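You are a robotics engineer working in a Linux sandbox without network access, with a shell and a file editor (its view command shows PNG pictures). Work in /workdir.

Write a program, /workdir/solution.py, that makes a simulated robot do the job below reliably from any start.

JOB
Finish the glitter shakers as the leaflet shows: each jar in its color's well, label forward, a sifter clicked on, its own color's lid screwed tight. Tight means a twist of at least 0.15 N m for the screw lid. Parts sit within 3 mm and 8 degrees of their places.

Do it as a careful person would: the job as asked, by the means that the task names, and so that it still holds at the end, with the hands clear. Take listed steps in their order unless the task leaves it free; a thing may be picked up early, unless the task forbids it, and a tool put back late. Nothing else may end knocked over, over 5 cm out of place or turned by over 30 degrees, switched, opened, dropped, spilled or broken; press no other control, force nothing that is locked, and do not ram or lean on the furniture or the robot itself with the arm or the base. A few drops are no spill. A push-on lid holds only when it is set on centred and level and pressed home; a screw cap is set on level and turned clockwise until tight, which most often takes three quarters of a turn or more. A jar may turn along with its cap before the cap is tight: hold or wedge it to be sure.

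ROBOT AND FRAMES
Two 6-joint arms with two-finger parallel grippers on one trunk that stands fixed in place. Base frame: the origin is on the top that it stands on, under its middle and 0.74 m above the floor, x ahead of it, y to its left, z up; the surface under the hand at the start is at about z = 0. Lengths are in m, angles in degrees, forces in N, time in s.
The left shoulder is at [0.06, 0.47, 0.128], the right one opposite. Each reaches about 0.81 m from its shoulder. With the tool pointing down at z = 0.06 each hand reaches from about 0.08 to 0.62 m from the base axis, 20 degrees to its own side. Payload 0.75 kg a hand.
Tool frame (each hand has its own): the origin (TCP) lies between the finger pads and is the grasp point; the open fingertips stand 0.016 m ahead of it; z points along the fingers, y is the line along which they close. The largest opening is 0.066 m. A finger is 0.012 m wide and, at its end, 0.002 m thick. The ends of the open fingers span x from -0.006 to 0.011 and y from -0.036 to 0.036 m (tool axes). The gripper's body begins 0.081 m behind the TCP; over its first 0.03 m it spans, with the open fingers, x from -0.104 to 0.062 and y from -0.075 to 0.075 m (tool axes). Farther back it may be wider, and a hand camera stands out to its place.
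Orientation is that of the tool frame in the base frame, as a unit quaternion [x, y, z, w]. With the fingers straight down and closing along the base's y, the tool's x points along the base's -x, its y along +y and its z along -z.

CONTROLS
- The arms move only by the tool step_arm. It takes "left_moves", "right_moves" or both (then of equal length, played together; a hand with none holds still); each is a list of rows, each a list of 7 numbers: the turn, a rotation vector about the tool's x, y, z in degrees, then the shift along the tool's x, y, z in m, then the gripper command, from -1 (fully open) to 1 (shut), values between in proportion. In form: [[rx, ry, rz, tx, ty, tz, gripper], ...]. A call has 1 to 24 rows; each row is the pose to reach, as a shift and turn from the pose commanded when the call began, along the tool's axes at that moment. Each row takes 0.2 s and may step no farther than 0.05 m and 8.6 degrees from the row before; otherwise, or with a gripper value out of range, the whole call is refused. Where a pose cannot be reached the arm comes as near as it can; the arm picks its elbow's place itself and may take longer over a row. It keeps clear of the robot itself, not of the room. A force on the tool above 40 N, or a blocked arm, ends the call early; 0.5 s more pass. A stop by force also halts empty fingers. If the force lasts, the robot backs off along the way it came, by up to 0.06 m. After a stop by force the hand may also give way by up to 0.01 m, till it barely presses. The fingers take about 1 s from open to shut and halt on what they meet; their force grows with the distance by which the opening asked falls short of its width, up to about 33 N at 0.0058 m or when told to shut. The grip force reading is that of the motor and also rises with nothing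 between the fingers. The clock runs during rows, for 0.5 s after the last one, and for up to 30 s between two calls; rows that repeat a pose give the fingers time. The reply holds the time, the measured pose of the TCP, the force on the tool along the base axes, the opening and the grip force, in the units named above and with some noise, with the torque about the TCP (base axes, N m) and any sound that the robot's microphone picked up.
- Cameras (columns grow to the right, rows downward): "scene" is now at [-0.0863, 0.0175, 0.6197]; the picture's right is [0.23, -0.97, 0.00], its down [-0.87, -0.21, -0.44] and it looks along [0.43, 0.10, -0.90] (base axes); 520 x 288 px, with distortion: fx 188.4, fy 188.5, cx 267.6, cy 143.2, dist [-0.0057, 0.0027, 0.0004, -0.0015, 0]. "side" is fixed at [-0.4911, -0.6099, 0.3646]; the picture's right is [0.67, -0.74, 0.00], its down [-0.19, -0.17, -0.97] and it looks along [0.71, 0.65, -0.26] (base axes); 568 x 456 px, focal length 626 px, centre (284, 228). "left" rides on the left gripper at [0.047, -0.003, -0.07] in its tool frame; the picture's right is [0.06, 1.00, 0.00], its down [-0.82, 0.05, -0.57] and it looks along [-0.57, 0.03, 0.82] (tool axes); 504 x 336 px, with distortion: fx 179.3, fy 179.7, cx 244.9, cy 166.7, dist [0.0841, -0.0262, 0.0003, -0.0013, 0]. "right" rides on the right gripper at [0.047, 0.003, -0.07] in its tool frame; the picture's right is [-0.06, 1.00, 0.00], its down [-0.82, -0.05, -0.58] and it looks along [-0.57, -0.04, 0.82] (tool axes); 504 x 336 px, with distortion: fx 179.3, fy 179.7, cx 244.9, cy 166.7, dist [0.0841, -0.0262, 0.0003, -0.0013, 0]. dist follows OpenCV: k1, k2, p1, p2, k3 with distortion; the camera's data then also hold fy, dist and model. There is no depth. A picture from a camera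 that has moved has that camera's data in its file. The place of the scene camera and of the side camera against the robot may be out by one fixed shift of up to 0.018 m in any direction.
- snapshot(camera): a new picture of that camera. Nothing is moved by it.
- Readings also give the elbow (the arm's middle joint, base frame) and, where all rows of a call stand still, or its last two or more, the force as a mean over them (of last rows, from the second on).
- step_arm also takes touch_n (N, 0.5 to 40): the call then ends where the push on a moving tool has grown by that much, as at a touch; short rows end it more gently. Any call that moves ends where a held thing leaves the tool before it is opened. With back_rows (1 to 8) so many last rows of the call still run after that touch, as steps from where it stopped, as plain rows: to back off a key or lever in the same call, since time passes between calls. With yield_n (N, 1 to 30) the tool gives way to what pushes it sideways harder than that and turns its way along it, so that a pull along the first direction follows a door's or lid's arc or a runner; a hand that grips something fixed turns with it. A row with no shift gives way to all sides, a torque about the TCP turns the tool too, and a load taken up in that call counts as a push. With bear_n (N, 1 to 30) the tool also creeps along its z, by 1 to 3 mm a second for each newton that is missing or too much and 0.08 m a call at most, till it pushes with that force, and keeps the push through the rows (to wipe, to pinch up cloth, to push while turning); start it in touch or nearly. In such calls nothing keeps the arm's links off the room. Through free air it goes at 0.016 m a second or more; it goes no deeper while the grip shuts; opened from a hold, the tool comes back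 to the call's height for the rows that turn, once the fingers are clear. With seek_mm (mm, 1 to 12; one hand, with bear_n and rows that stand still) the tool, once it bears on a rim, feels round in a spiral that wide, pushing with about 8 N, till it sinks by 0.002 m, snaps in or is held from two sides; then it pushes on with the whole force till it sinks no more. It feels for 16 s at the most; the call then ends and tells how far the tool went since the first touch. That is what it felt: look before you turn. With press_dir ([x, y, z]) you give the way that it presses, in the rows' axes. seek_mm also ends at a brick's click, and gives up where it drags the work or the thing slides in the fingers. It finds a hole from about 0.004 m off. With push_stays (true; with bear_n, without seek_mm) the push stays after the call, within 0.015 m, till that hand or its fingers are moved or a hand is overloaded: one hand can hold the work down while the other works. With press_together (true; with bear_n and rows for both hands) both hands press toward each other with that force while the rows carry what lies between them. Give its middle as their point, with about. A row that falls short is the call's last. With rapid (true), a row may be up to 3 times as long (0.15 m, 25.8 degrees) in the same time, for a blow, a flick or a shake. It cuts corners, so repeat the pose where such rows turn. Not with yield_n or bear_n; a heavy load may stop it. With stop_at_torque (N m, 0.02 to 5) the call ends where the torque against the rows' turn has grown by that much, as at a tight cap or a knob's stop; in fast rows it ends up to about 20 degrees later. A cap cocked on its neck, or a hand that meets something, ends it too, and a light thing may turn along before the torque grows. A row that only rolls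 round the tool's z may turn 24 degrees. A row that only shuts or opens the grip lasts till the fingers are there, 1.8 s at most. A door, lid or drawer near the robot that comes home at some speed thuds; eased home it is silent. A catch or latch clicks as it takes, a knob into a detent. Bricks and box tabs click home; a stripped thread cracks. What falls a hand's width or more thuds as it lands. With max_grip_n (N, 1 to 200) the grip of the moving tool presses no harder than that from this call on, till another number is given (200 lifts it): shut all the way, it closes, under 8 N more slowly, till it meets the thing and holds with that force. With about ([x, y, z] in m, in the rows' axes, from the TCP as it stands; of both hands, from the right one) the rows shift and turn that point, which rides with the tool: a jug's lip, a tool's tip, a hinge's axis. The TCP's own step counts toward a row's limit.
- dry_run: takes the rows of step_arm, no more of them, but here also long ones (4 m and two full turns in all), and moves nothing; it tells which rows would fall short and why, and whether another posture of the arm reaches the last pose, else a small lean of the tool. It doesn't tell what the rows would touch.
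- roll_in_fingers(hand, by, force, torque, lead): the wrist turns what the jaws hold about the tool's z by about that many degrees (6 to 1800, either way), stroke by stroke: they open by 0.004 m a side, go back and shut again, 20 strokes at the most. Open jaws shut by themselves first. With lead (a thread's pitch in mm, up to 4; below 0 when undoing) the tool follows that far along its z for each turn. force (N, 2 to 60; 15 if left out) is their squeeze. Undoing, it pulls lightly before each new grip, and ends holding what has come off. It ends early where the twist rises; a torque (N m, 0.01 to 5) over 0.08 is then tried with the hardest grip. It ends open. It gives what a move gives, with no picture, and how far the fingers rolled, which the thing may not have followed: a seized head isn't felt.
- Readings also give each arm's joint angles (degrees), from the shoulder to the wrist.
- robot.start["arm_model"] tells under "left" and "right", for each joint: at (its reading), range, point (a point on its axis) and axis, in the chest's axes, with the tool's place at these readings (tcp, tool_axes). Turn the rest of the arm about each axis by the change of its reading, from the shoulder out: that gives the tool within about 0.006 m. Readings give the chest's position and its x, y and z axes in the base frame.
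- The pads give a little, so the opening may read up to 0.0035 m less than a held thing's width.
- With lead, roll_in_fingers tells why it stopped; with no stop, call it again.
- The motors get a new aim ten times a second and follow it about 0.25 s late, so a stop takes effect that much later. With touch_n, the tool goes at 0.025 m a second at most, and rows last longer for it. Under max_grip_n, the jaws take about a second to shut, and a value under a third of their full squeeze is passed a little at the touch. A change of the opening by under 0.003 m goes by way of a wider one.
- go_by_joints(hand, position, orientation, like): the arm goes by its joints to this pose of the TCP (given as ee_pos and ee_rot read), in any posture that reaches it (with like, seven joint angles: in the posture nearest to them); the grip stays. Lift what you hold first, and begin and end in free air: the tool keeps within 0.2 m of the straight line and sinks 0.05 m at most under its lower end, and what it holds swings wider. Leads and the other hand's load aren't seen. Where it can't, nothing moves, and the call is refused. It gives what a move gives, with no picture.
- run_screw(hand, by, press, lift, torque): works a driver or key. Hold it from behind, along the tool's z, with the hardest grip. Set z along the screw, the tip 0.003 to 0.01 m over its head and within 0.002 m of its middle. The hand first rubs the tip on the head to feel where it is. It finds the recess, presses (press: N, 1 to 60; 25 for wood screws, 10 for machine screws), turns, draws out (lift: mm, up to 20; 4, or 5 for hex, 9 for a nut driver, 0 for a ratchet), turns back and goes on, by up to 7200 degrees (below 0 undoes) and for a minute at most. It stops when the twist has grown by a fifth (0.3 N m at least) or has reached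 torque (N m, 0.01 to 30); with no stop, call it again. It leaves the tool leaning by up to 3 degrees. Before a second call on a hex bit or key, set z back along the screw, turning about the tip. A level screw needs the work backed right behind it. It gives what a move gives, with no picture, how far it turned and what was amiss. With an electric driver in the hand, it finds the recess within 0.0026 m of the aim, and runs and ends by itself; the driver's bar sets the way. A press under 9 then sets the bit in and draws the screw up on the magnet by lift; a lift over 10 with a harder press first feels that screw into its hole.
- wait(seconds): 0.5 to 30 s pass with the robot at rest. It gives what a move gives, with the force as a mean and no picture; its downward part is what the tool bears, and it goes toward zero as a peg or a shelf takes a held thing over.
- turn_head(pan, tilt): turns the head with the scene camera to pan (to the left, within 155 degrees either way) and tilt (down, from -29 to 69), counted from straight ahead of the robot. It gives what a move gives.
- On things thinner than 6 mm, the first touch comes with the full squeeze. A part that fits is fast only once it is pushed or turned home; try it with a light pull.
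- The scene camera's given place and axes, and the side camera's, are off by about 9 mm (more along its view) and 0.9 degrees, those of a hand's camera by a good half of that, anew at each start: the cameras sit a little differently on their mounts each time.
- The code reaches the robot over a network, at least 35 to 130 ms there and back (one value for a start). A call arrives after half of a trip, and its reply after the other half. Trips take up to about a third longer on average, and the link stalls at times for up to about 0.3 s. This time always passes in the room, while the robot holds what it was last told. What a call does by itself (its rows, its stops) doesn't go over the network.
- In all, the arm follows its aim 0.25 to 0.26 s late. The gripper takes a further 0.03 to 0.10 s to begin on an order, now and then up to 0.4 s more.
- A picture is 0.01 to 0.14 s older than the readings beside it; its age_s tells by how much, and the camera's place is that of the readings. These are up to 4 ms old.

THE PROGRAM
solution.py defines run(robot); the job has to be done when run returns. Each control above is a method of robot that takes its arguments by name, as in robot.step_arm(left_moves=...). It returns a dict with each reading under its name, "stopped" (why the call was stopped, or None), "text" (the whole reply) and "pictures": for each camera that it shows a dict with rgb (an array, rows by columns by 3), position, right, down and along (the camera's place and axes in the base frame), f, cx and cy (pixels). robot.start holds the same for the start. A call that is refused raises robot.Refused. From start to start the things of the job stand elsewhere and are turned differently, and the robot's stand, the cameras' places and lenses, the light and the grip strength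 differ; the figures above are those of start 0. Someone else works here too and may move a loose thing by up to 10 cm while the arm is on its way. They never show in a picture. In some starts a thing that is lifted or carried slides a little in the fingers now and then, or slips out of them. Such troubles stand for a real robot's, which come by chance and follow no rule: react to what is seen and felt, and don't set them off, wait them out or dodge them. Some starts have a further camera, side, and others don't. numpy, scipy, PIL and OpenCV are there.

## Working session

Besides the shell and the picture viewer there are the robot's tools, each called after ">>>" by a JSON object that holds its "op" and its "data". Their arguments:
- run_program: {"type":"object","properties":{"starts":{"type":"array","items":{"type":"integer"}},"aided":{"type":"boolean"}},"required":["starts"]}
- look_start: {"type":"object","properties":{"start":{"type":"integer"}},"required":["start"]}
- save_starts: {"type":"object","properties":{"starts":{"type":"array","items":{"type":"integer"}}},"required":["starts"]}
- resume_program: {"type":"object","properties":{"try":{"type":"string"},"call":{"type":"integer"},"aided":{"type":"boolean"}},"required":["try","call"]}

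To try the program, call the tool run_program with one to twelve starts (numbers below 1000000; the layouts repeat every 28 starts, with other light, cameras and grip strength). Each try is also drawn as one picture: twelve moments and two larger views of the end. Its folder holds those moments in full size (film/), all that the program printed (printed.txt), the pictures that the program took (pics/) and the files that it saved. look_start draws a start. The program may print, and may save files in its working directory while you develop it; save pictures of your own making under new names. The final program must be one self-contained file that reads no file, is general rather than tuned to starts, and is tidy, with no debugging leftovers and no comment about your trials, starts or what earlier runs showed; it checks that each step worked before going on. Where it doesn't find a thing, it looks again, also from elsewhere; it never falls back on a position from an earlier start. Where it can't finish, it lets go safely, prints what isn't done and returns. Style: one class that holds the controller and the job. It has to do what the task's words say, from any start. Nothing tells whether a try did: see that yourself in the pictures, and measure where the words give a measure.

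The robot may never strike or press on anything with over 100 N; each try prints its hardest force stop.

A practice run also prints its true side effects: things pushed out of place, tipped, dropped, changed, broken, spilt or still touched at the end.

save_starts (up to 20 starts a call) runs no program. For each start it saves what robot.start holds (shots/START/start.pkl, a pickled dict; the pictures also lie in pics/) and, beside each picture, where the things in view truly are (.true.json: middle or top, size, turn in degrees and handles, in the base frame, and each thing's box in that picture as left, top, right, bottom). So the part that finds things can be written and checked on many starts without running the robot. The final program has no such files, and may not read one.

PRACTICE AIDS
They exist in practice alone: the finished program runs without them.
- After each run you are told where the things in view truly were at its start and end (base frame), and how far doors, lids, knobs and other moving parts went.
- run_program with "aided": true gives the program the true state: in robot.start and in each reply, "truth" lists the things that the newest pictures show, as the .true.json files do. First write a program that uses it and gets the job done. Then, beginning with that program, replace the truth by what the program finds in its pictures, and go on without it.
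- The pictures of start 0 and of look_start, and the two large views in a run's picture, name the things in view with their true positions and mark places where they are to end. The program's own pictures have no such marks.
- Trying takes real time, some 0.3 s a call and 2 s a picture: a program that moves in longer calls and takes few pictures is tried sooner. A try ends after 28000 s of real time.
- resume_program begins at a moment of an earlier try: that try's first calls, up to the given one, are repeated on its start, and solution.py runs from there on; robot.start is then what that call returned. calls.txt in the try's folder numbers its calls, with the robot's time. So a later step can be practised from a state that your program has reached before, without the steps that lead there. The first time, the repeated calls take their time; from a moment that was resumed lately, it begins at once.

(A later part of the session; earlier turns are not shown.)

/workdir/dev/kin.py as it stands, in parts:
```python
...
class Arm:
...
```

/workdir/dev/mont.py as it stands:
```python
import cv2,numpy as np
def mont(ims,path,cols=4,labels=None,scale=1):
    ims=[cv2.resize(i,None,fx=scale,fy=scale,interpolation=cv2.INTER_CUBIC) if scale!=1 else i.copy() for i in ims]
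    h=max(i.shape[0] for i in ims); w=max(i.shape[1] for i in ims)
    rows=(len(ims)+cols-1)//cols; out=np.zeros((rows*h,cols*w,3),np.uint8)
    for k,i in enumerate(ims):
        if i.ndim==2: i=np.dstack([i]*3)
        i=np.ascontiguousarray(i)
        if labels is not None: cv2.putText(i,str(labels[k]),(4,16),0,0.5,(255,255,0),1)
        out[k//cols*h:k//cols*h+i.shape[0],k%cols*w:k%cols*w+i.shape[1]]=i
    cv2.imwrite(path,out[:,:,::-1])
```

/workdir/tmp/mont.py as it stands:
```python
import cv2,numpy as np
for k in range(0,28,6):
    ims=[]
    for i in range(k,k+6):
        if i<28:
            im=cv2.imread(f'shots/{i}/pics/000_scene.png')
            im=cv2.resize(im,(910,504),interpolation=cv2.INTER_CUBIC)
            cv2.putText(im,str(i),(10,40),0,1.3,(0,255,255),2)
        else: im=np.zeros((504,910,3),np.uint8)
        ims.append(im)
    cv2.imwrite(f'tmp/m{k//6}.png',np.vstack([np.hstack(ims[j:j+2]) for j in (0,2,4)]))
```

View /workdir/tmp/a.png

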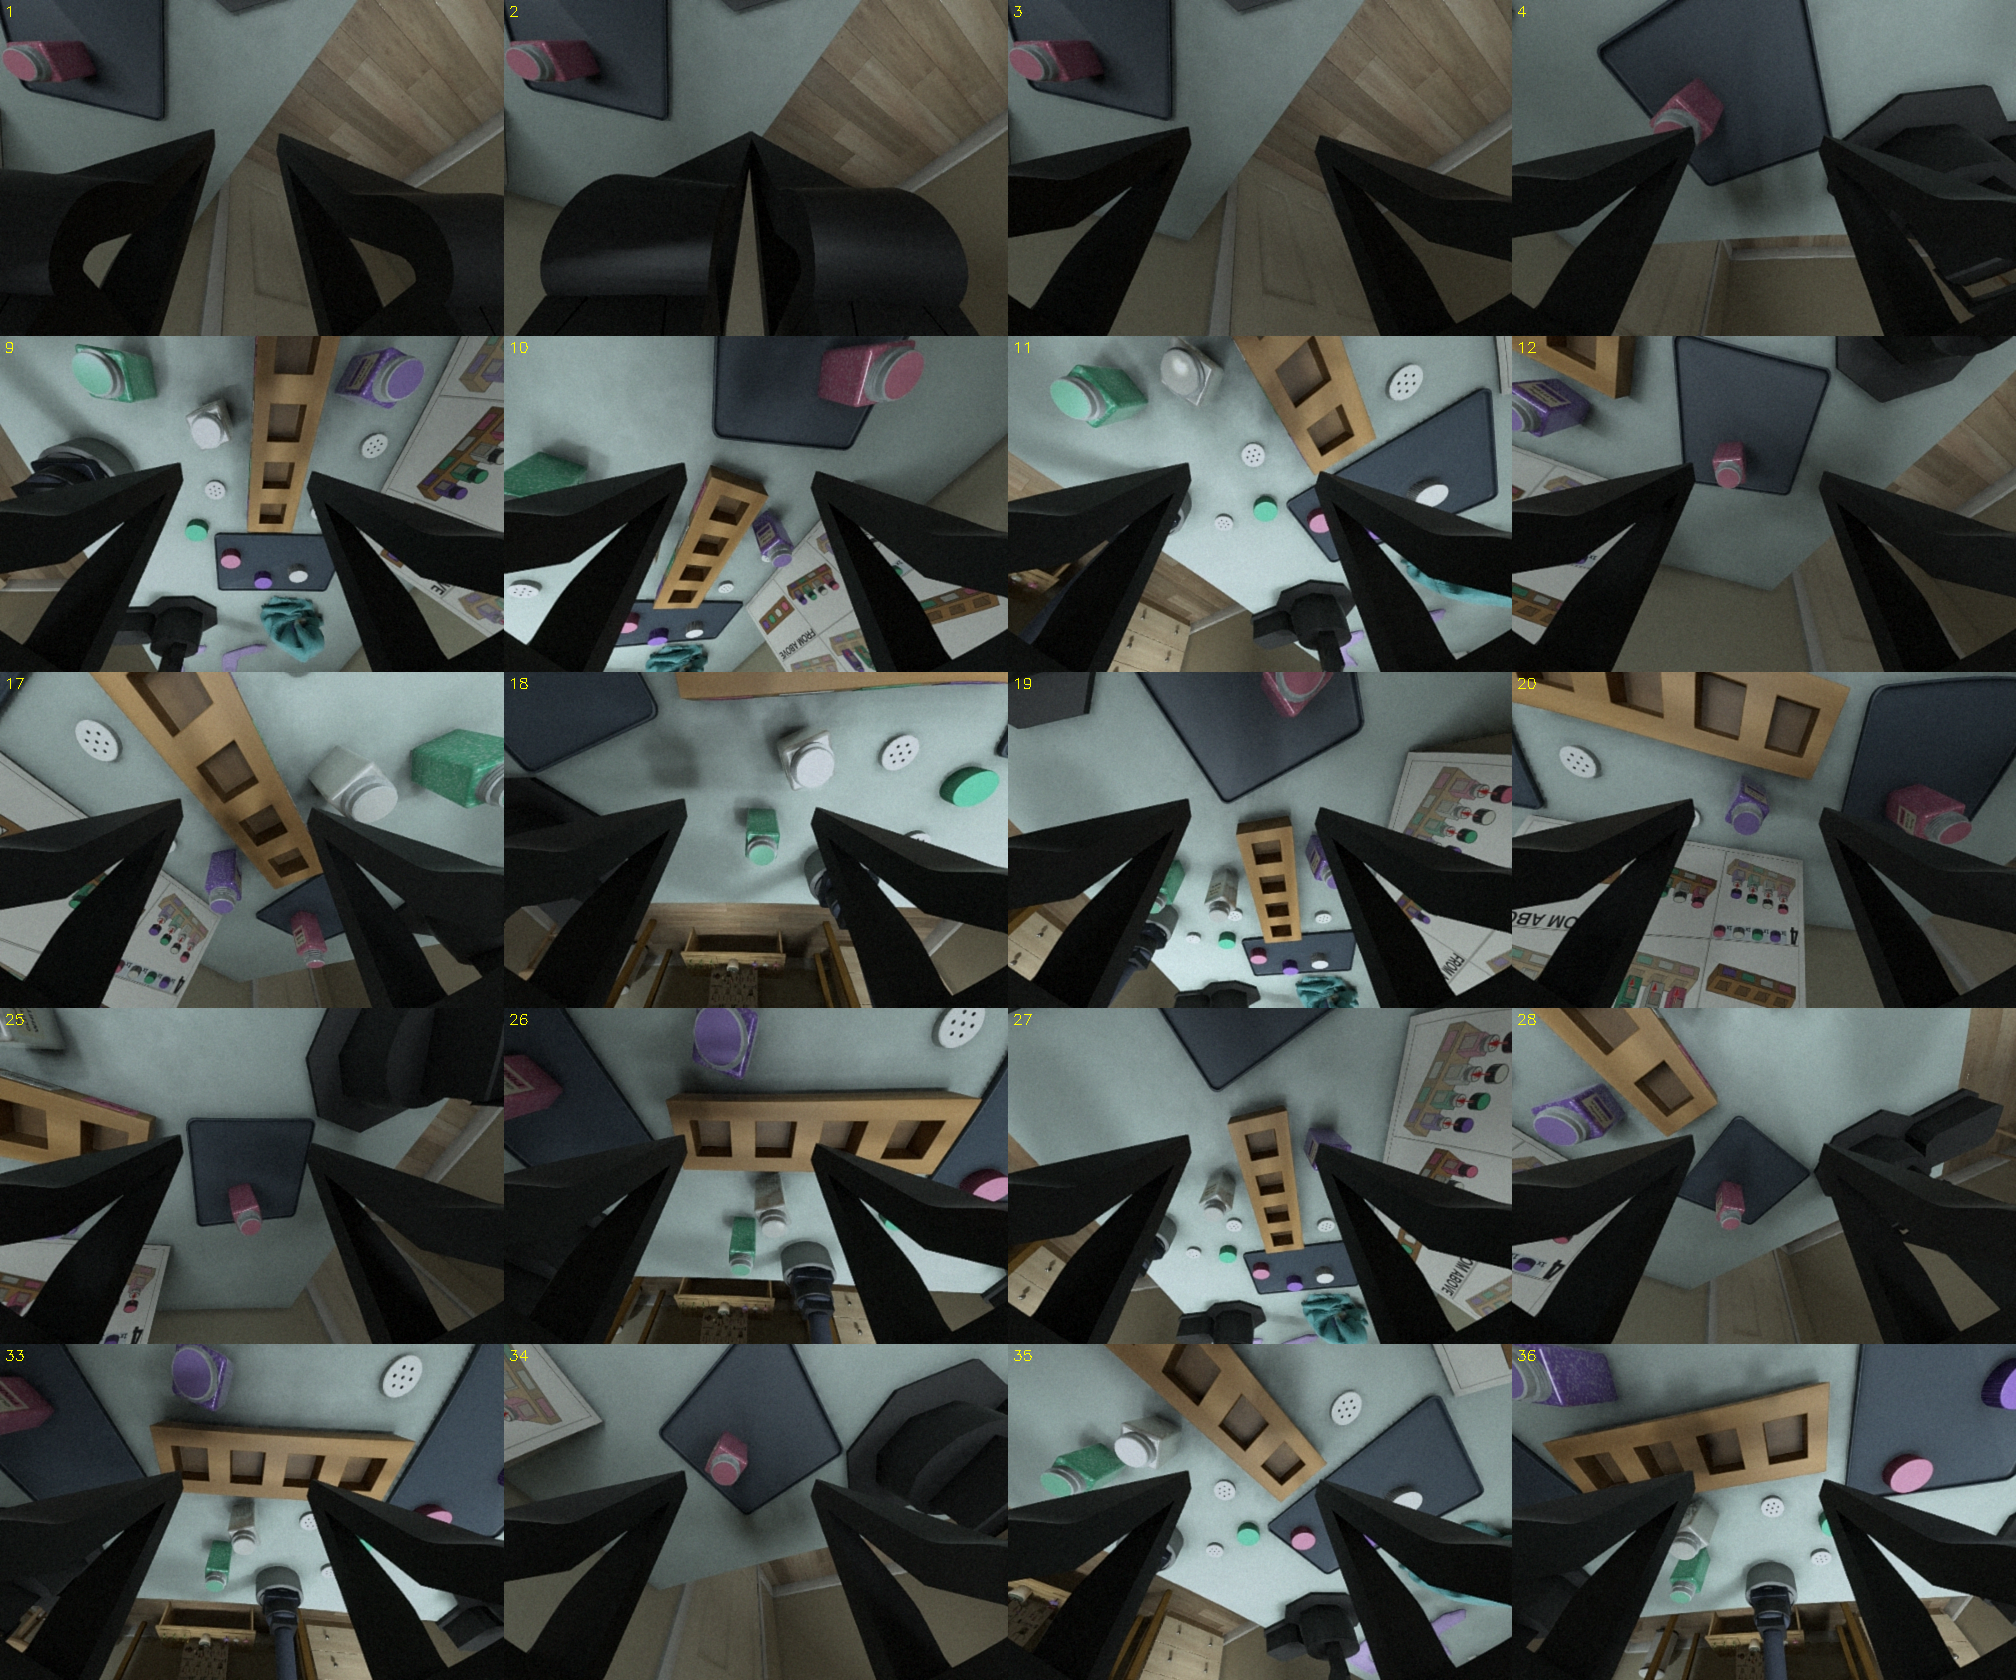

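```bash
cd /workdir; python3 - <<'E'
import sys; sys.path.insert(0,'dev')
from mont import *
import pickle
d=pickle.load(open('runs/004_start5/data.pkl','rb'))['log']
def c(i,x,y,w=130,h=100): return (np.clip((d[i]['pic']['rgb'][y:y+h,x:x+w]/255.)**0.8*1.15,0,1)*255).astype(np.uint8)
ims=[c(9,320,0),c(9,55,0),c(10,300,0),c(17,290,65),c(18,240,40),c(20,355,90),c(28,10,60),c(26,160,0),c(35,90,55),c(36,330,40),c(36,340,85),c(11,120,0)]
mont(ims,'tmp/a.png',4,None,3.6)
E
```

```text
(no output)
```

View /workdir/tmp/a.png

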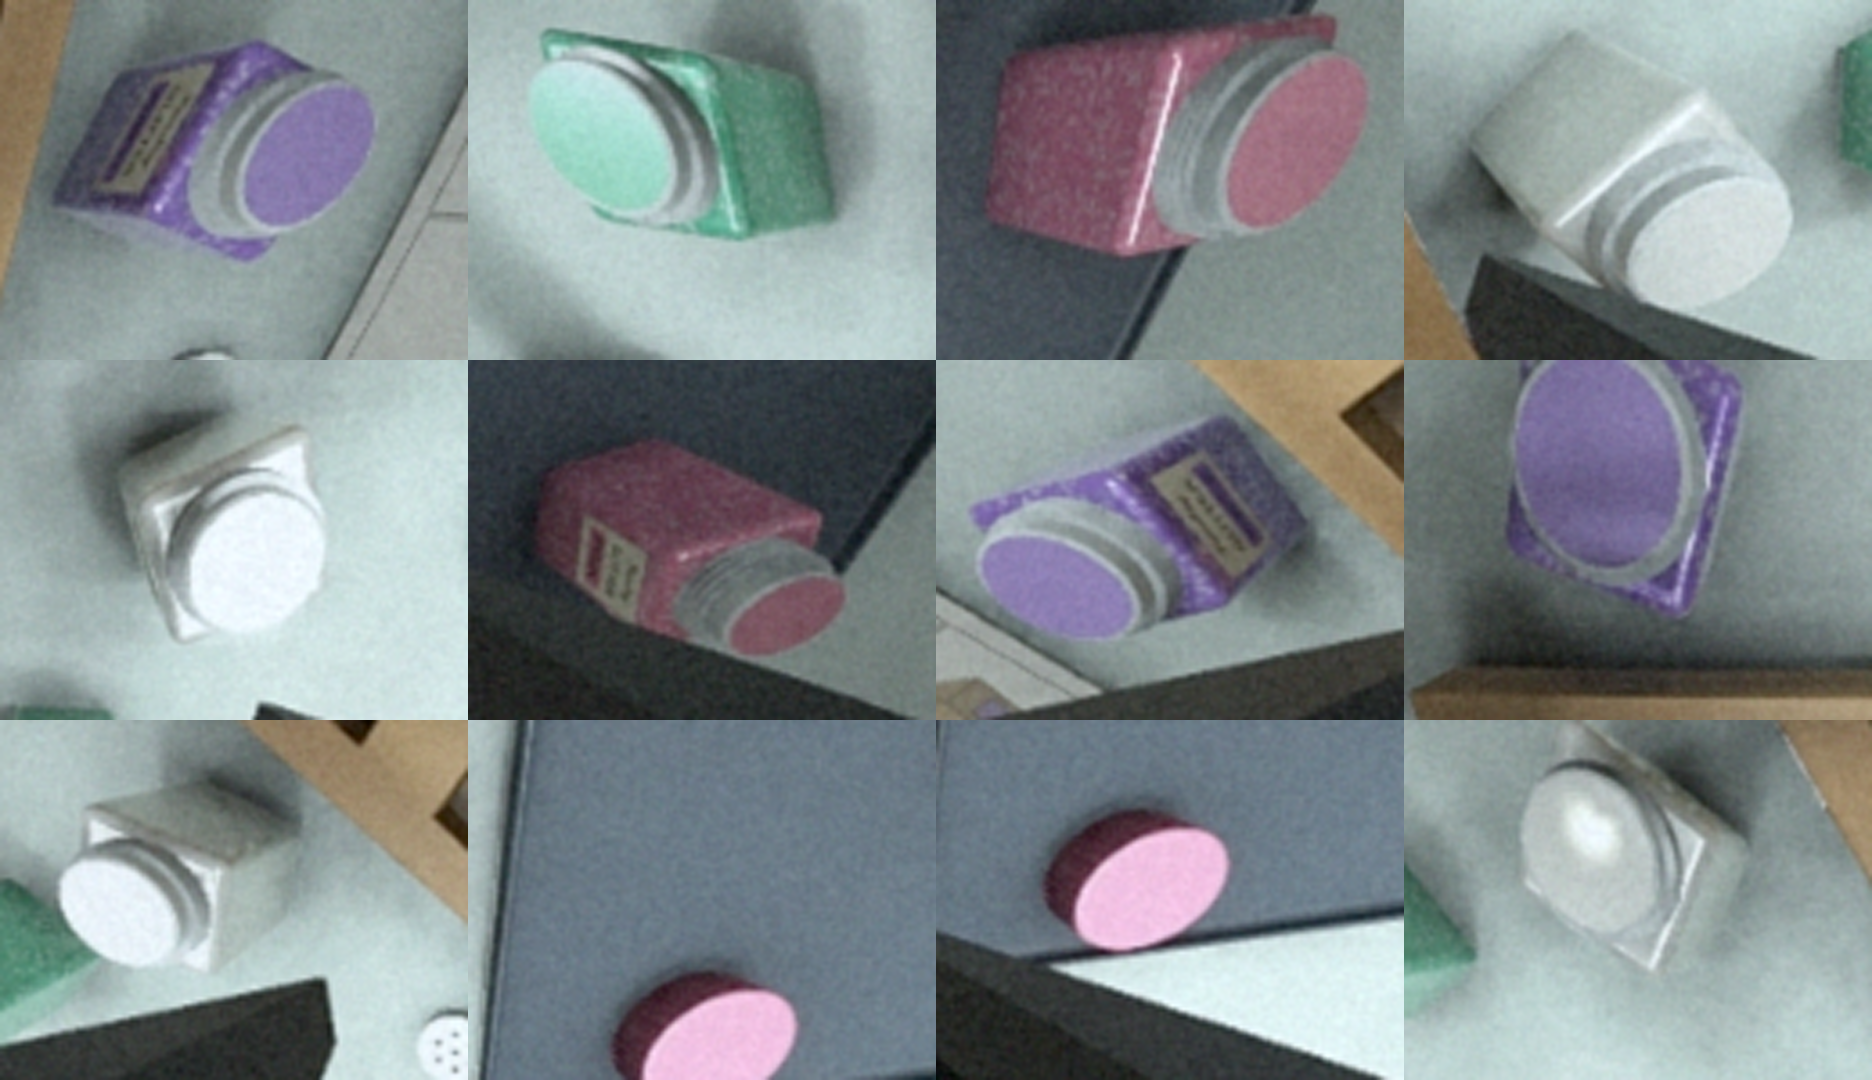

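```bash
cd /workdir; cat > dev/vis.py <<'E'
import numpy as np, cv2
from scipy.spatial.transform import Rotation as Ro
from types import SimpleNamespace as NS
def rot(v): return cv2.Rodrigues(np.asarray(v,float))[0]
def mkcam(pic):
    R=Ro.from_matrix(np.array([pic['right'],pic['down'],pic['along']]).T).as_matrix()
    im=pic['rgb'].astype(np.float32)
    return NS(p=np.array(pic['position'],float),R=R,f=np.array([pic['f'],pic.get('fy',pic['f'])]),c=np.array([pic['cx'],pic['cy']]),dist=np.array(pic.get('dist',np.zeros(5)),float),rgb=pic['rgb'],im=cv2.GaussianBlur(im,(0,0),0.6),mask=np.ones(im.shape[:2],bool))
def projc(cam,Xc):
    z=np.maximum(Xc[...,2],1e-4); x=Xc[...,0]/z; y=Xc[...,1]/z
    r2=x*x+y*y; k1,k2,p1,p2,k3=cam.dist
    bad=r2>3.0; r2=np.minimum(r2,3.0)
    k=1+r2*(k1+r2*(k2+r2*k3))
    uv=np.stack([x*k+2*p1*x*y+p2*(r2+2*x*x),y*k+p1*(r2+2*y*y)+2*p2*x*y],-1)*cam.f+cam.c
    return uv
def proj(cam,X,p=None,R=None):
    return projc(cam,(X-(cam.p if p is None else p))@(cam.R if R is None else R))
def sample(im,uv):
    sh=uv.shape[:-1]; m=uv.reshape(-1,sh[-1],2).astype(np.float32)
    o=cv2.remap(im,m,None,cv2.INTER_LINEAR,borderMode=cv2.BORDER_REPLICATE)
    return o.reshape(*sh,-1)
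def inside(cam,uv,m=3):
    h,w=cam.mask.shape
    ok=(uv[...,0]>m)&(uv[...,0]<w-1-m)&(uv[...,1]>m)&(uv[...,1]<h-1-m)
    u=np.clip(uv[...,0],0,w-1).astype(int); v=np.clip(uv[...,1],0,h-1).astype(int)
    return ok&cam.mask[v,u]
def seg(a,b,n,m=0.08):
    a=np.array(a,float);b=np.array(b,float); t=np.linspace(m,1-m,n)[:,None]
    return np.hstack([a+(b-a)*t,np.tile((b-a)/np.linalg.norm(b-a),(n,1))])
def circ(c,r,n=32):
    a=np.arange(n)*2*np.pi/n
    return np.c_[c[0]+r*np.cos(a),c[1]+r*np.sin(a),np.full(n,c[2]),-np.sin(a),np.cos(a),np.zeros(n)]
def rect(c,hx,hy,step):
    P=[np.array(c)+[sx*hx,sy*hy,0] for sx,sy in((-1,-1),(1,-1),(1,1),(-1,1))]
    return np.vstack([seg(P[i],P[(i+1)%4],max(3,int(np.linalg.norm(P[i]-P[(i+1)%4])/step))) for i in range(4)])
def place(E,c,yaw):
    R=rot([0,0,yaw]); return np.hstack([E[:,:3]@R.T+c,E[:,3:]@R.T])
def normals(cam,E,p=None,R=None):
    uv=proj(cam,E[:,:3],p,R); t=proj(cam,E[:,:3]+1e-4*E[:,3:],p,R)-uv
    t/=np.linalg.norm(t,axis=1)[:,None]+1e-12
    return uv,np.c_[t[:,1],-t[:,0]]
def find_edges(cam,uv,n,reach):
    s=np.arange(-reach-1,reach+1.01,0.5)
    t=np.c_[-n[:,1],n[:,0]]
    pr=sum(sample(cam.im,uv[:,None]+s[None,:,None]*n[:,None]+k*t[:,None]) for k in(-1,0,1))/3
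    g=np.linalg.norm(pr[:,2:]-pr[:,:-2],axis=2); s=s[1:-1]
    pk=(g[:,1:-1]>=g[:,2:])&(g[:,1:-1]>g[:,:-2])
    sc=np.where(pk,np.sqrt(g[:,1:-1])*np.exp(-0.5*(s[1:-1]/reach)**2),0)
    i=sc.argmax(1)+1; k=np.arange(len(i))
    a,b,c=g[k,i-1],g[k,i],g[k,i+1]
    off=s[i]+0.5*np.clip(0.5*(a-c)/np.minimum(a-2*b+c,-1e-6),-1,1)
    return off,np.where(sc.max(1)>0,b,0)
def finger_mask(shape,gap=0.066):
    m=np.ones(shape,np.uint8)
    for sg in(-1,1):
        u=250+sg*(gap*1000-16)
        P=np.array([[u,115],[u+sg*40,115],[u+sg*230,155],[250+sg*300,155],[250+sg*300,340],[u+sg*65,340],[u,150]],np.int32)
        cv2.fillPoly(m,[P],0)
    return m>0
E
cat > dev/truepose.py <<'E'
import sys,pickle,json,glob; sys.path.insert(0,'/workdir/dev')
from vis import *
from mont import mont
def truth_of(start):
    th={}
    for f in glob.glob(f'/workdir/shots/{start}/pics/*.true.json'):
        for t in json.load(open(f))['things']: th[(t['name'],tuple(t['centre']))]=t
    return list(th.values())
WELL=0.0225;PITCH=0.07
def model(T):
    E=[];I=[]
    for k,t in enumerate(T):
        c=np.array(t['centre']); top=np.r_[c[:2],t['foot_top_z'][1]]
        if t['name']=='sifter': e=circ(top,0.018,24)
        elif t['name']=='screw lid': e=circ(top,0.0215,24)
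        elif t['name']=='glitter jar': e=circ(top,0.015,24)
        elif t['name']=='shaker caddy':
            e=np.vstack([rect([0,0,0],0.15,0.042,0.008)]+[rect([PITCH*(i-1.5),0,0],WELL,WELL,0.008) for i in range(4)])
            e=place(e,top,np.radians(t['yaw']))
        else: continue
        E.append(e); I+= [k]*len(e)
    return np.vstack(E),np.array(I)
def coarse(cam,E,ang=7,st=1.0):
    g=np.log(cam.im+10); gx=cv2.Sobel(g,cv2.CV_32F,1,0);gy=cv2.Sobel(g,cv2.CV_32F,0,1)
    T=np.dstack([(gx*gx).sum(2),(gx*gy).sum(2),(gy*gy).sum(2)]); m=T[...,0]+T[...,2]
    T=T/(m+0.3)[...,None]; T=cv2.GaussianBlur(T,(0,0),2.0)
    best=(-1,None)
    uv,n=normals(cam,E); ok=inside(cam,uv,-10)&(((E[:,:3]-cam.p)@cam.R)[:,2]>0.02); E=E[ok]; n=n[ok]
    if len(E)<20: return None
    w=np.c_[n[:,0]**2-n[:,1]**2,4*n[:,0]*n[:,1],n[:,1]**2-n[:,0]**2]
    Xc=(E[:,:3]-cam.p)@cam.R
    a=np.radians(np.arange(-ang,ang+.01,st)); G=np.array(np.meshgrid(a,a,a[::2])).reshape(3,-1).T
    Rs=Ro.from_rotvec(G).as_matrix()
    uv=projc(cam,Xc[None]@Rs); s=((sample(T,uv)*w).sum(2)*inside(cam,uv)).sum(1)
    return cam.R@Rs[s.argmax()]
def refine(cam,E,p,R,reaches=(8,6,4,3,2,2,2)):
    p0=p.copy()
    for reach in reaches:
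        uv,n=normals(cam,E,p,R); ok=inside(cam,uv)&(((E[:,:3]-p)@R)[:,2]>0.02)
        if ok.sum()<20: return None
        uv=uv[ok];n=n[ok];X=E[ok,:3]
        off,g=find_edges(cam,uv,n,reach); tgt=uv+off[:,None]*n
        for it in range(4):
            u=proj(cam,X,p,R); r=((tgt-u)*n).sum(1)
            Jm=np.array([((proj(cam,X,p+d[:3],rot(d[3:])@R)-u)*n).sum(1)/1e-5 for d in np.eye(6)*1e-5]).T
            w=(g>6)/(1+(r/(0.2*reach))**2)**2
            H=Jm.T@(w[:,None]*Jm)/0.5**2+np.diag([1/0.02**2]*3+[1/0.1**2]*3)
            d=np.linalg.solve(H,Jm.T@(w*r)/0.5**2+np.r_[(p0-p)/0.02**2,0,0,0]); p=p+d[:3];R=rot(d[3:])@R
    full=np.full(len(E),np.nan); full[ok]=np.where(g>6,r,np.nan)
    return NS(p=p,R=R,H=H,good=((abs(r)<0.8)&(g>6)).mean(),n=ok.sum(),r=full)
def draw(cam,E,p,R,s=1):
    im=cv2.resize(cam.rgb,None,fx=s,fy=s,interpolation=cv2.INTER_CUBIC); uv=proj(cam,E[:,:3],p,R)
    for u in uv[inside(cam,uv)&(((E[:,:3]-p)@R)[:,2]>0.02)]: cv2.circle(im,tuple(np.round((u+.5)*s-.5).astype(int).tolist()),0 if s<2 else 1,(255,0,0),-1)
    return im
if __name__=='__main__':
    st=int(sys.argv[1]); D=pickle.load(open(f'/workdir/runs/004_start{st}/data.pkl','rb')); E,I=model(truth_of(st))
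    ims=[]
    for i,l in enumerate(D['log']):
        if l['tag']!='pose': continue
        cam=mkcam(l['pic']); cam.mask=finger_mask(cam.mask.shape)
        R=coarse(cam,E)
        f=refine(cam,E,cam.p,R) if R is not None else None
        if f is None: continue
        print(i,l['cam'],np.round((f.p-cam.p)*1000,1),np.round(Ro.from_matrix(f.R@cam.R.T).as_rotvec(degrees=True),2),round(f.good,2),f.n)
        ims.append(draw(cam,E,f.p,f.R,2))
    mont(ims[1:5],'/workdir/tmp/a.png',2)
E
python3 dev/truepose.py 5
```

```text
Traceback (most recent call last):
  File "/workdir/dev/truepose.py", line 56, in <module>
    st=int(sys.argv[1]); D=pickle.load(open(f'/workdir/runs/004_start{st}/data.pkl','rb')); E,I=model(truth_of(st))
                                                                                                ~~~~~^^^^^^^^^^^^^^
  File "/workdir/dev/truepose.py", line 13, in model
    c=np.array(t['centre']); top=np.r_[c[:2],t['foot_top_z'][1]]
                                             ~^^^^^^^^^^^^^^
KeyError: 'foot_top_z'
```

View /workdir/tmp/a.png

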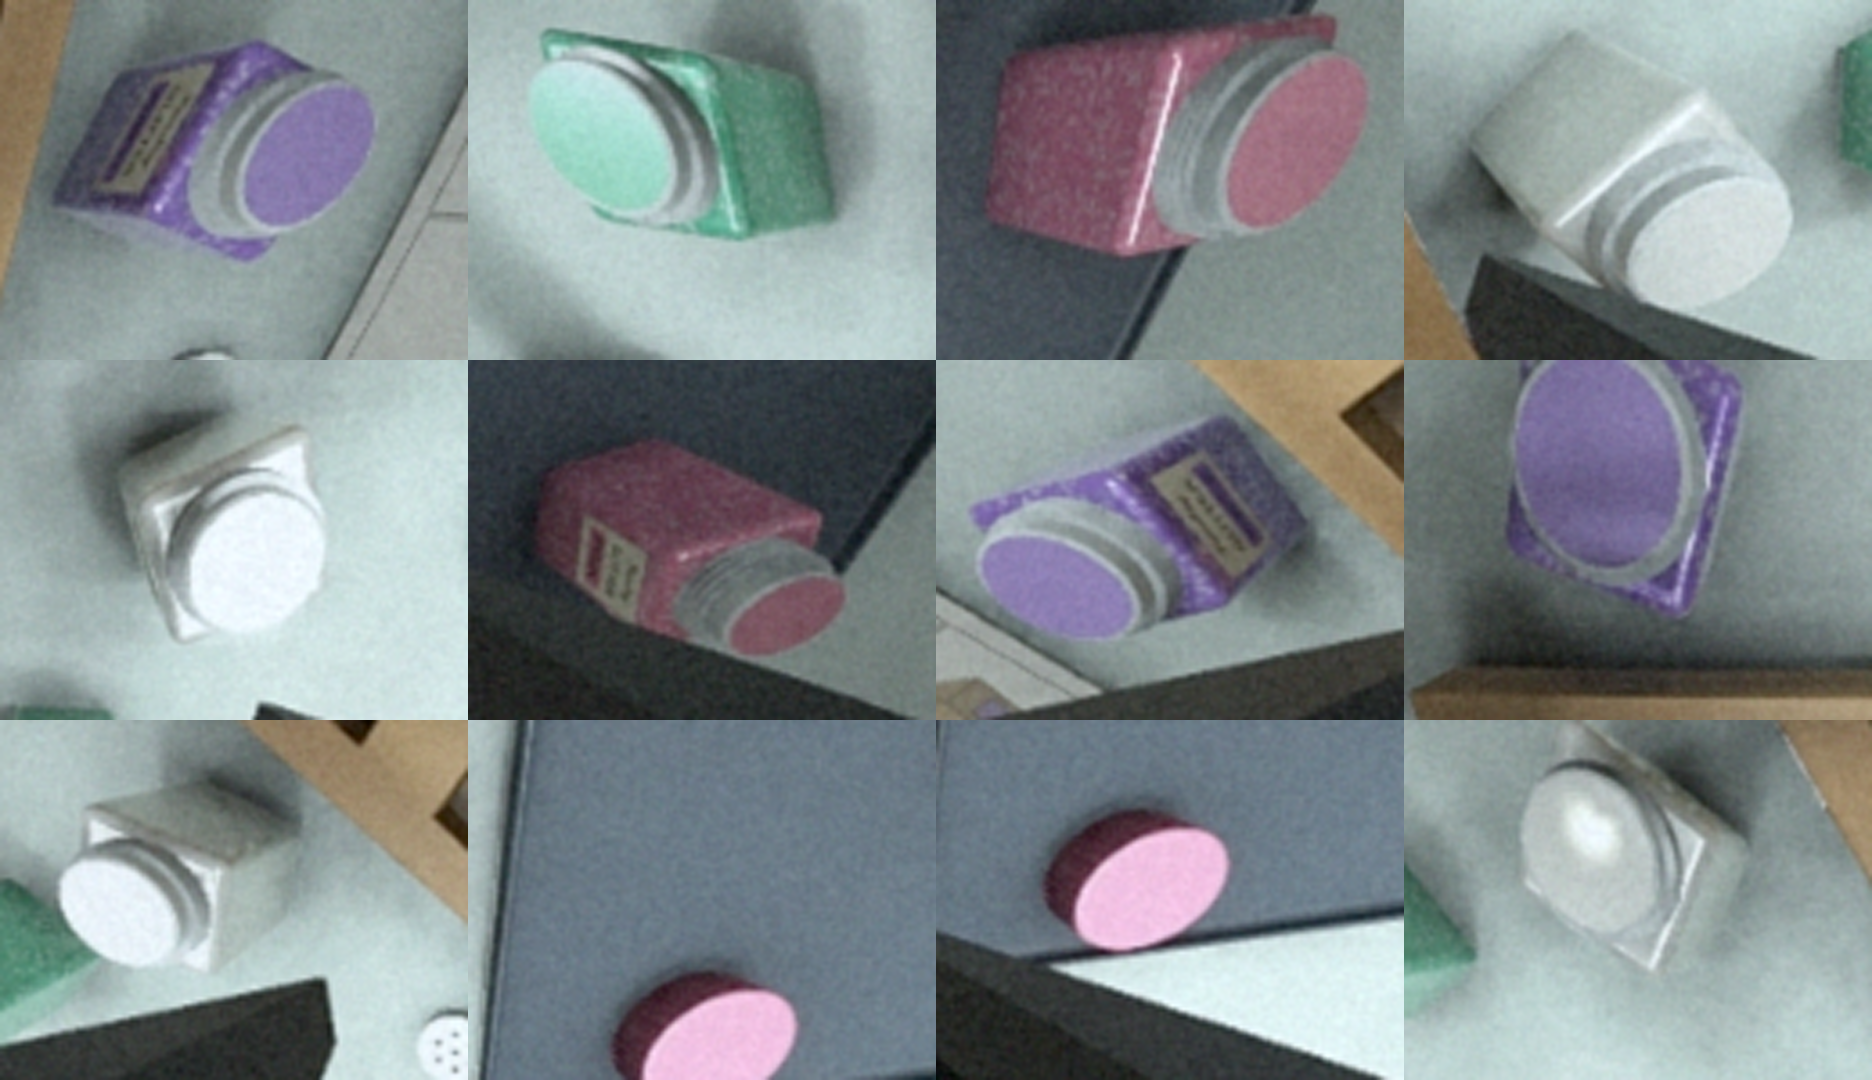

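```bash
cd /workdir; sed -i "s/        c=np.array(t\['centre'\]); top=/        if 'foot_top_z' not in t: continue\n        c=np.array(t['centre']); top=/" dev/truepose.py; python3 dev/truepose.py 5
```

```text
9 left [ 0.7 -1.1  0.6] [ 0.88 -1.3  -1.15] 0.85 352
10 left [ 3.7 -0.   1. ] [ 1.07 -1.27 -1.66] 0.84 275
11 left [-1.5 -0.2 -0.2] [ 0.55 -1.34 -0.92] 0.77 233
12 left [ 3.9 10.4 -5.4] [ 0.3  -0.99 -2.04] 0.76 63
17 left [-1.9  2.2 -1.9] [ 0.96 -1.8  -1.42] 0.78 214
18 left [-0.  -1.4  0.5] [ 1.17 -0.97 -1.53] 0.86 132
19 left [ 1.5 -1.5  1.6] [ 1.64 -0.69 -1.41] 0.9 380
20 left [-0.  -3.  -0.5] [ 2.   -1.55 -1.15] 0.77 149
25 left [8.9 9.2 6.3] [-0.23  0.86 -1.99] 0.88 58
26 left [-1.  -3.1  1.6] [ 1.93 -1.09 -1.55] 0.76 201
27 left [ 1.9 -1.1  3. ] [ 1.55 -0.9  -1.35] 0.9 359
28 left [4.1 3.  3. ] [ 0.84 -0.33 -1.35] 0.79 113
33 left [-0.4 -2.7  0.7] [ 1.72 -0.89 -1.29] 0.84 238
34 left [ -6.8 -10.2 -12.5] [ 3.14 -6.76  7.54] 0.79 24
35 left [-1.7 -1.6  1.2] [ 1.15 -1.02 -0.63] 0.88 268
36 left [-2.6 -0.3 -0.6] [ 1.24 -1.05 -0.69] 0.86 221
41 left [ 0.9  1.4 -2.1] [ 0.56 -1.6  -1.71] 0.84 215
45 right [-5.1 -2.6  7.2] [2.31 0.64 3.92] 0.96 186
50 right [-2.9 -4.5  8. ] [2.78 0.88 4.04] 0.8 205
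51 right [ 3.6 -2.5  7.3] [2.71 0.91 3.79] 0.77 128
52 right [-3.9 -2.4  7.7] [2.15 1.   3.91] 0.84 286
53 right [-4.7 -1.1  7.7] [2.24 0.44 3.99] 0.87 163
58 right [ -5.6 -11.7  -0.9] [ 4.36 -0.52  5.3 ] 0.5 191
59 right [-9.2  0.7  1.4] [ 0.74 -0.01  3.99] 0.6 275
60 right [0.7 1.1 7.2] [1.76 0.22 3.93] 0.99 159
61 right [-2.6 -3.4  7. ] [2.41 0.97 3.82] 0.87 216
62 right [ 1.2 -0.1  8.9] [1.81 1.07 4.29] 0.78 200
67 right [-8.   3.6  7.5] [2.61 1.04 3.8 ] 0.97 78
68 right [ 0.5 -1.1  6.1] [1.88 0.79 3.82] 0.93 244
69 right [0.7 4.  7.4] [1.36 1.11 3.92] 0.79 177
70 right [-2.2 -2.1  7.2] [1.75 0.02 3.93] 0.94 409
71 right [-0.5  3.5  8.6] [0.73 1.76 3.97] 0.82 254
76 right [-4.4 -3.4  8.7] [2.48 0.87 4.01] 0.86 201
77 right [-3.1 -1.7  7.3] [2.12 1.1  3.66] 0.88 278
78 right [-3.3 -1.2  9.1] [1.63 0.72 4.53] 0.82 196
79 right [-7.8  1.2  7.4] [1.95 2.   3.89] 1.0 56
80 right [-1.2 -3.6  6.1] [2.19 0.61 4.01] 0.91 363
85 right [-4.8 -2.3  6.4] [2.38 0.61 3.66] 0.94 177
```

```bash
cd /workdir; cat > tmp/rect.py <<'E'
import sys; sys.path.insert(0,'/workdir/dev')
from truepose import *
st=5; D=pickle.load(open(f'/workdir/runs/004_start{st}/data.pkl','rb')); T=truth_of(st); E,I=model(T)
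cad=[t for t in T if t['name']=='shaker caddy'][0]
ims=[]
for i in(9,17,33,35,70,52):
    l=D['log'][i]; cam=mkcam(l['pic']); cam.mask=finger_mask(cam.mask.shape); f=refine(cam,E,cam.p,coarse(cam,E))
    x,y=np.meshgrid(np.arange(-.16,.16,.00033333),np.arange(.05,-.05,-.00033333))
    X=np.dstack([x,y,0*x+0.038])@rot([0,0,np.radians(cad['yaw'])]).T+[*cad['centre'][:2],0]
    im=sample(cam.rgb,proj(cam,X,f.p,f.R)).copy()
    for u in np.r_[-.15,.15,(np.arange(4)-1.5)*.07-.0225,(np.arange(4)-1.5)*.07+.0225]: im[::6,int(round((u+.16)*3000))]=(255,0,0)
    for u in(-.042,.042,-.0225,.0225): im[int(round((u+.05)*3000)),::6]=(255,0,0)
    ims.append(im)
mont(ims,'/workdir/tmp/a.png',2)
E
python3 tmp/rect.py
```

```text
(no output)
```

View /workdir/tmp/a.png

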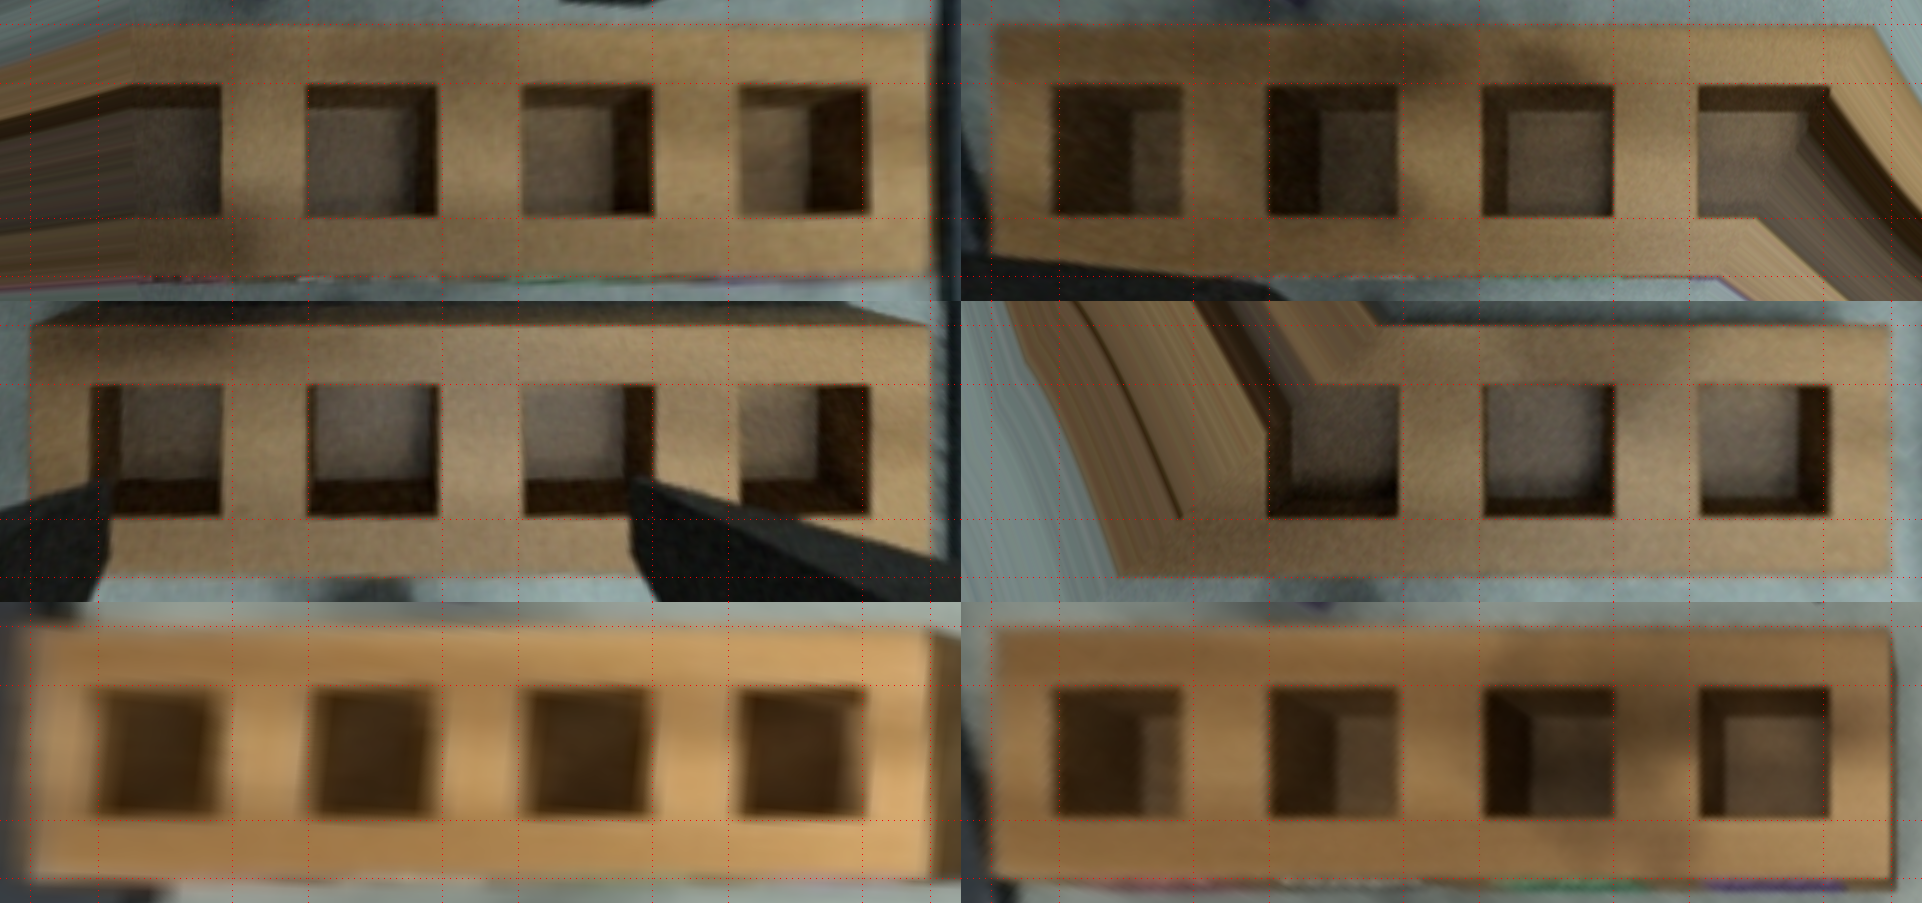

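```bash
cd /workdir; sed -i 's/WELL=0.0225;PITCH=0.07/WELL=0.0219;PITCH=0.072/' dev/truepose.py; cat > dev/ba.py <<'E'
import sys; sys.path.insert(0,'/workdir/dev')
from truepose import *
import kin
def collect(st):
    D=pickle.load(open(f'/workdir/runs/004_start{st}/data.pkl','rb')); T=truth_of(st); E,I=model(T)
    out=[]
    for i,l in enumerate(D['log']):
        if l['tag'] not in('pose','hyst'): continue
        cam=mkcam(l['pic']); cam.mask=finger_mask(cam.mask.shape)
        R=coarse(cam,E)
        f=refine(cam,E,cam.p,R) if R is not None else None
        if f is None or f.good<0.75 or f.n<100: continue
        uv,n=normals(cam,E,f.p,f.R); ok=np.isfinite(f.r)&(abs(np.nan_to_num(f.r))<1)
        tgt=uv+np.nan_to_num(f.r)[:,None]*n
        del cam.im,cam.rgb,cam.mask
        out.append(NS(i=i,hand=l['cam'],tag=l['tag'],cam=cam,f=f,idx=np.where(ok)[0],tgt=tgt[ok],n=n[ok],read=l['read'],cmd=l['cmd']))
    return NS(T=T,E=E,I=I,obs=out,arm={h:kin.Arm(D['start'],h) for h in('left','right')})
if __name__=='__main__':
    for st in(0,5,24):
        c=collect(st); pickle.dump(c,open(f'/workdir/tmp/obs{st}.pkl','wb')); print(st,len(c.obs))
E
python3 dev/ba.py
cat > dev/ba2.py <<'E'
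import sys; sys.path.insert(0,'/workdir/dev')
from truepose import *
import kin
from scipy.optimize import least_squares
from scipy.sparse import lil_matrix
np.set_printoptions(precision=2,suppress=True,linewidth=200)
# free-pose BA: refine landmarks, sizes, intrinsics
for st in(0,5,24):
    c=pickle.load(open(f'/workdir/tmp/obs{st}.pkl','rb')); ids=sorted(set(c.I)); nO=len(c.obs)
    cen=np.array([c.T[k]['centre'] if k in ids else [0,0,0] for k in range(len(c.T))]); kind=np.array([{'sifter':0,'screw lid':1,'glitter jar':2}.get(c.T[k]['name'],3) for k in c.I])
    rad=c.E[:,:3]-cen[c.I]; rad[:,2]=0; outw=np.c_[c.E[:,4],-c.E[:,3],0*c.E[:,0]]
    ci=np.where(kind==3)[0]; nout=len(rect([0,0,0],0.15,0.042,0.008)); kind[ci[nout:]]=4
    nG=len(c.T)*2+1+5+3+6+1
    def world(g):
        X=c.E[:,:3].copy(); n=len(c.T)*2
        X[:,:2]+=g[:n].reshape(-1,2)[c.I]*1e-3
        X[ci]+=np.cross([0,0,np.radians(g[n])],rad[ci])
        X+=outw*g[n+1:n+6][kind][:,None]*1e-3
        X[:,2]+=np.r_[g[n+6:n+9],0,0][kind]*1e-3
        return X
    def res1(o,X,g,x):
        cam=NS(**vars(o.cam)); k=g[-7:-1].reshape(2,3)[int(o.hand=='right')]; cam.f=cam.f+k[0]; cam.c=cam.c+k[1:]
        return ((proj(cam,X[o.idx],o.f.p+x[:3]*1e-3,rot(np.radians(x[3:]))@o.f.R)-o.tgt)*o.n).sum(1)
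    g=np.zeros(nG); xs=np.zeros((nO,6))
    sig=np.r_[np.full(len(c.T)*2,0.29),0.29,np.ones(5),np.ones(3)*.5,np.ones(6)*3,1]
    for it in range(5):
        Hg=np.diag(1/sig**2); bg=-g/sig**2; keep=[]; X=world(g); Xs=[world(g+e*1e-3) for e in np.eye(nG)]; allr=[]
        for o,x in zip(c.obs,xs):
            r=res1(o,X,g,x); w=1/(1+(r/0.25)**2)**2/0.4**2; allr.append(r)
            Jx=np.array([(res1(o,X,g,x+e*1e-3)-r)*1e3 for e in np.eye(6)]).T
            Jg=np.array([(res1(o,Xs[j],g+e*1e-3,x)-r)*1e3 for j,e in enumerate(np.eye(nG))]).T
            A=np.linalg.inv(Jx.T@(w[:,None]*Jx)); Bm=Jx.T@(w[:,None]*Jg); bx=-Jx.T@(w*r)
            Hg+=Jg.T@(w[:,None]*Jg)-Bm.T@A@Bm; bg+=-Jg.T@(w*r)-Bm.T@A@bx; keep.append((A,Bm,bx))
        d=np.linalg.solve(Hg,bg); g+=d
        for k,(A,Bm,bx) in enumerate(keep): xs[k]+=A@(bx-Bm@d)
    n=len(c.T)*2; sd=np.sqrt(np.diag(np.linalg.inv(Hg)))
    print(st,'mad',1.48*np.median(abs(np.concatenate(allr))),'yaw',g[n],'radii',g[n+1:n+6],'z',g[n+6:n+9],'intr',g[-7:-1],'sd',sd[n:-1])
    for o,x,k in zip(c.obs,xs,keep):
        o.p=o.f.p+x[:3]*1e-3;o.R=rot(np.radians(x[3:]))@o.f.R;o.C=k[0]
    pickle.dump(c,open(f'/workdir/tmp/obs{st}b.pkl','wb'))
E
python3 dev/ba2.py
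```

```text
0 52
5 64
24 53
0 mad 0.18952643253175322 yaw -0.3106548416239785 radii [-0.11  0.05  0.46 -0.12 -0.03] z [0.1  0.17 0.18] intr [ 1.22 -0.17  0.45  0.92 -0.21 -0.02] sd [0.03 0.02 0.02 0.05 0.02 0.02 0.13 0.11 0.12 0.57 0.14 0.4  0.37 0.09 0.2 ]
5 mad 0.20351783210946534 yaw -0.008577360345592599 radii [-0.27 -0.09  0.2  -0.11  0.09] z [-0.37 -0.21 -0.15] intr [-0.06 -0.29 -0.31  0.44 -0.3  -0.15] sd [0.03 0.02 0.02 0.03 0.02 0.01 0.06 0.08 0.08 0.25 0.09 0.2  0.26 0.08 0.16]
24 mad 0.2213705374034005 yaw 0.0043448063893826005 radii [-0.14 -0.    0.19 -0.11  0.07] z [-0.18 -0.04 -0.2 ] intr [-0.36 -0.36 -0.44  0.03  0.05 -0.18] sd [0.03 0.03 0.02 0.03 0.02 0.01 0.09 0.07 0.09 0.34 0.1  0.26 0.41 0.12 0.21]
```

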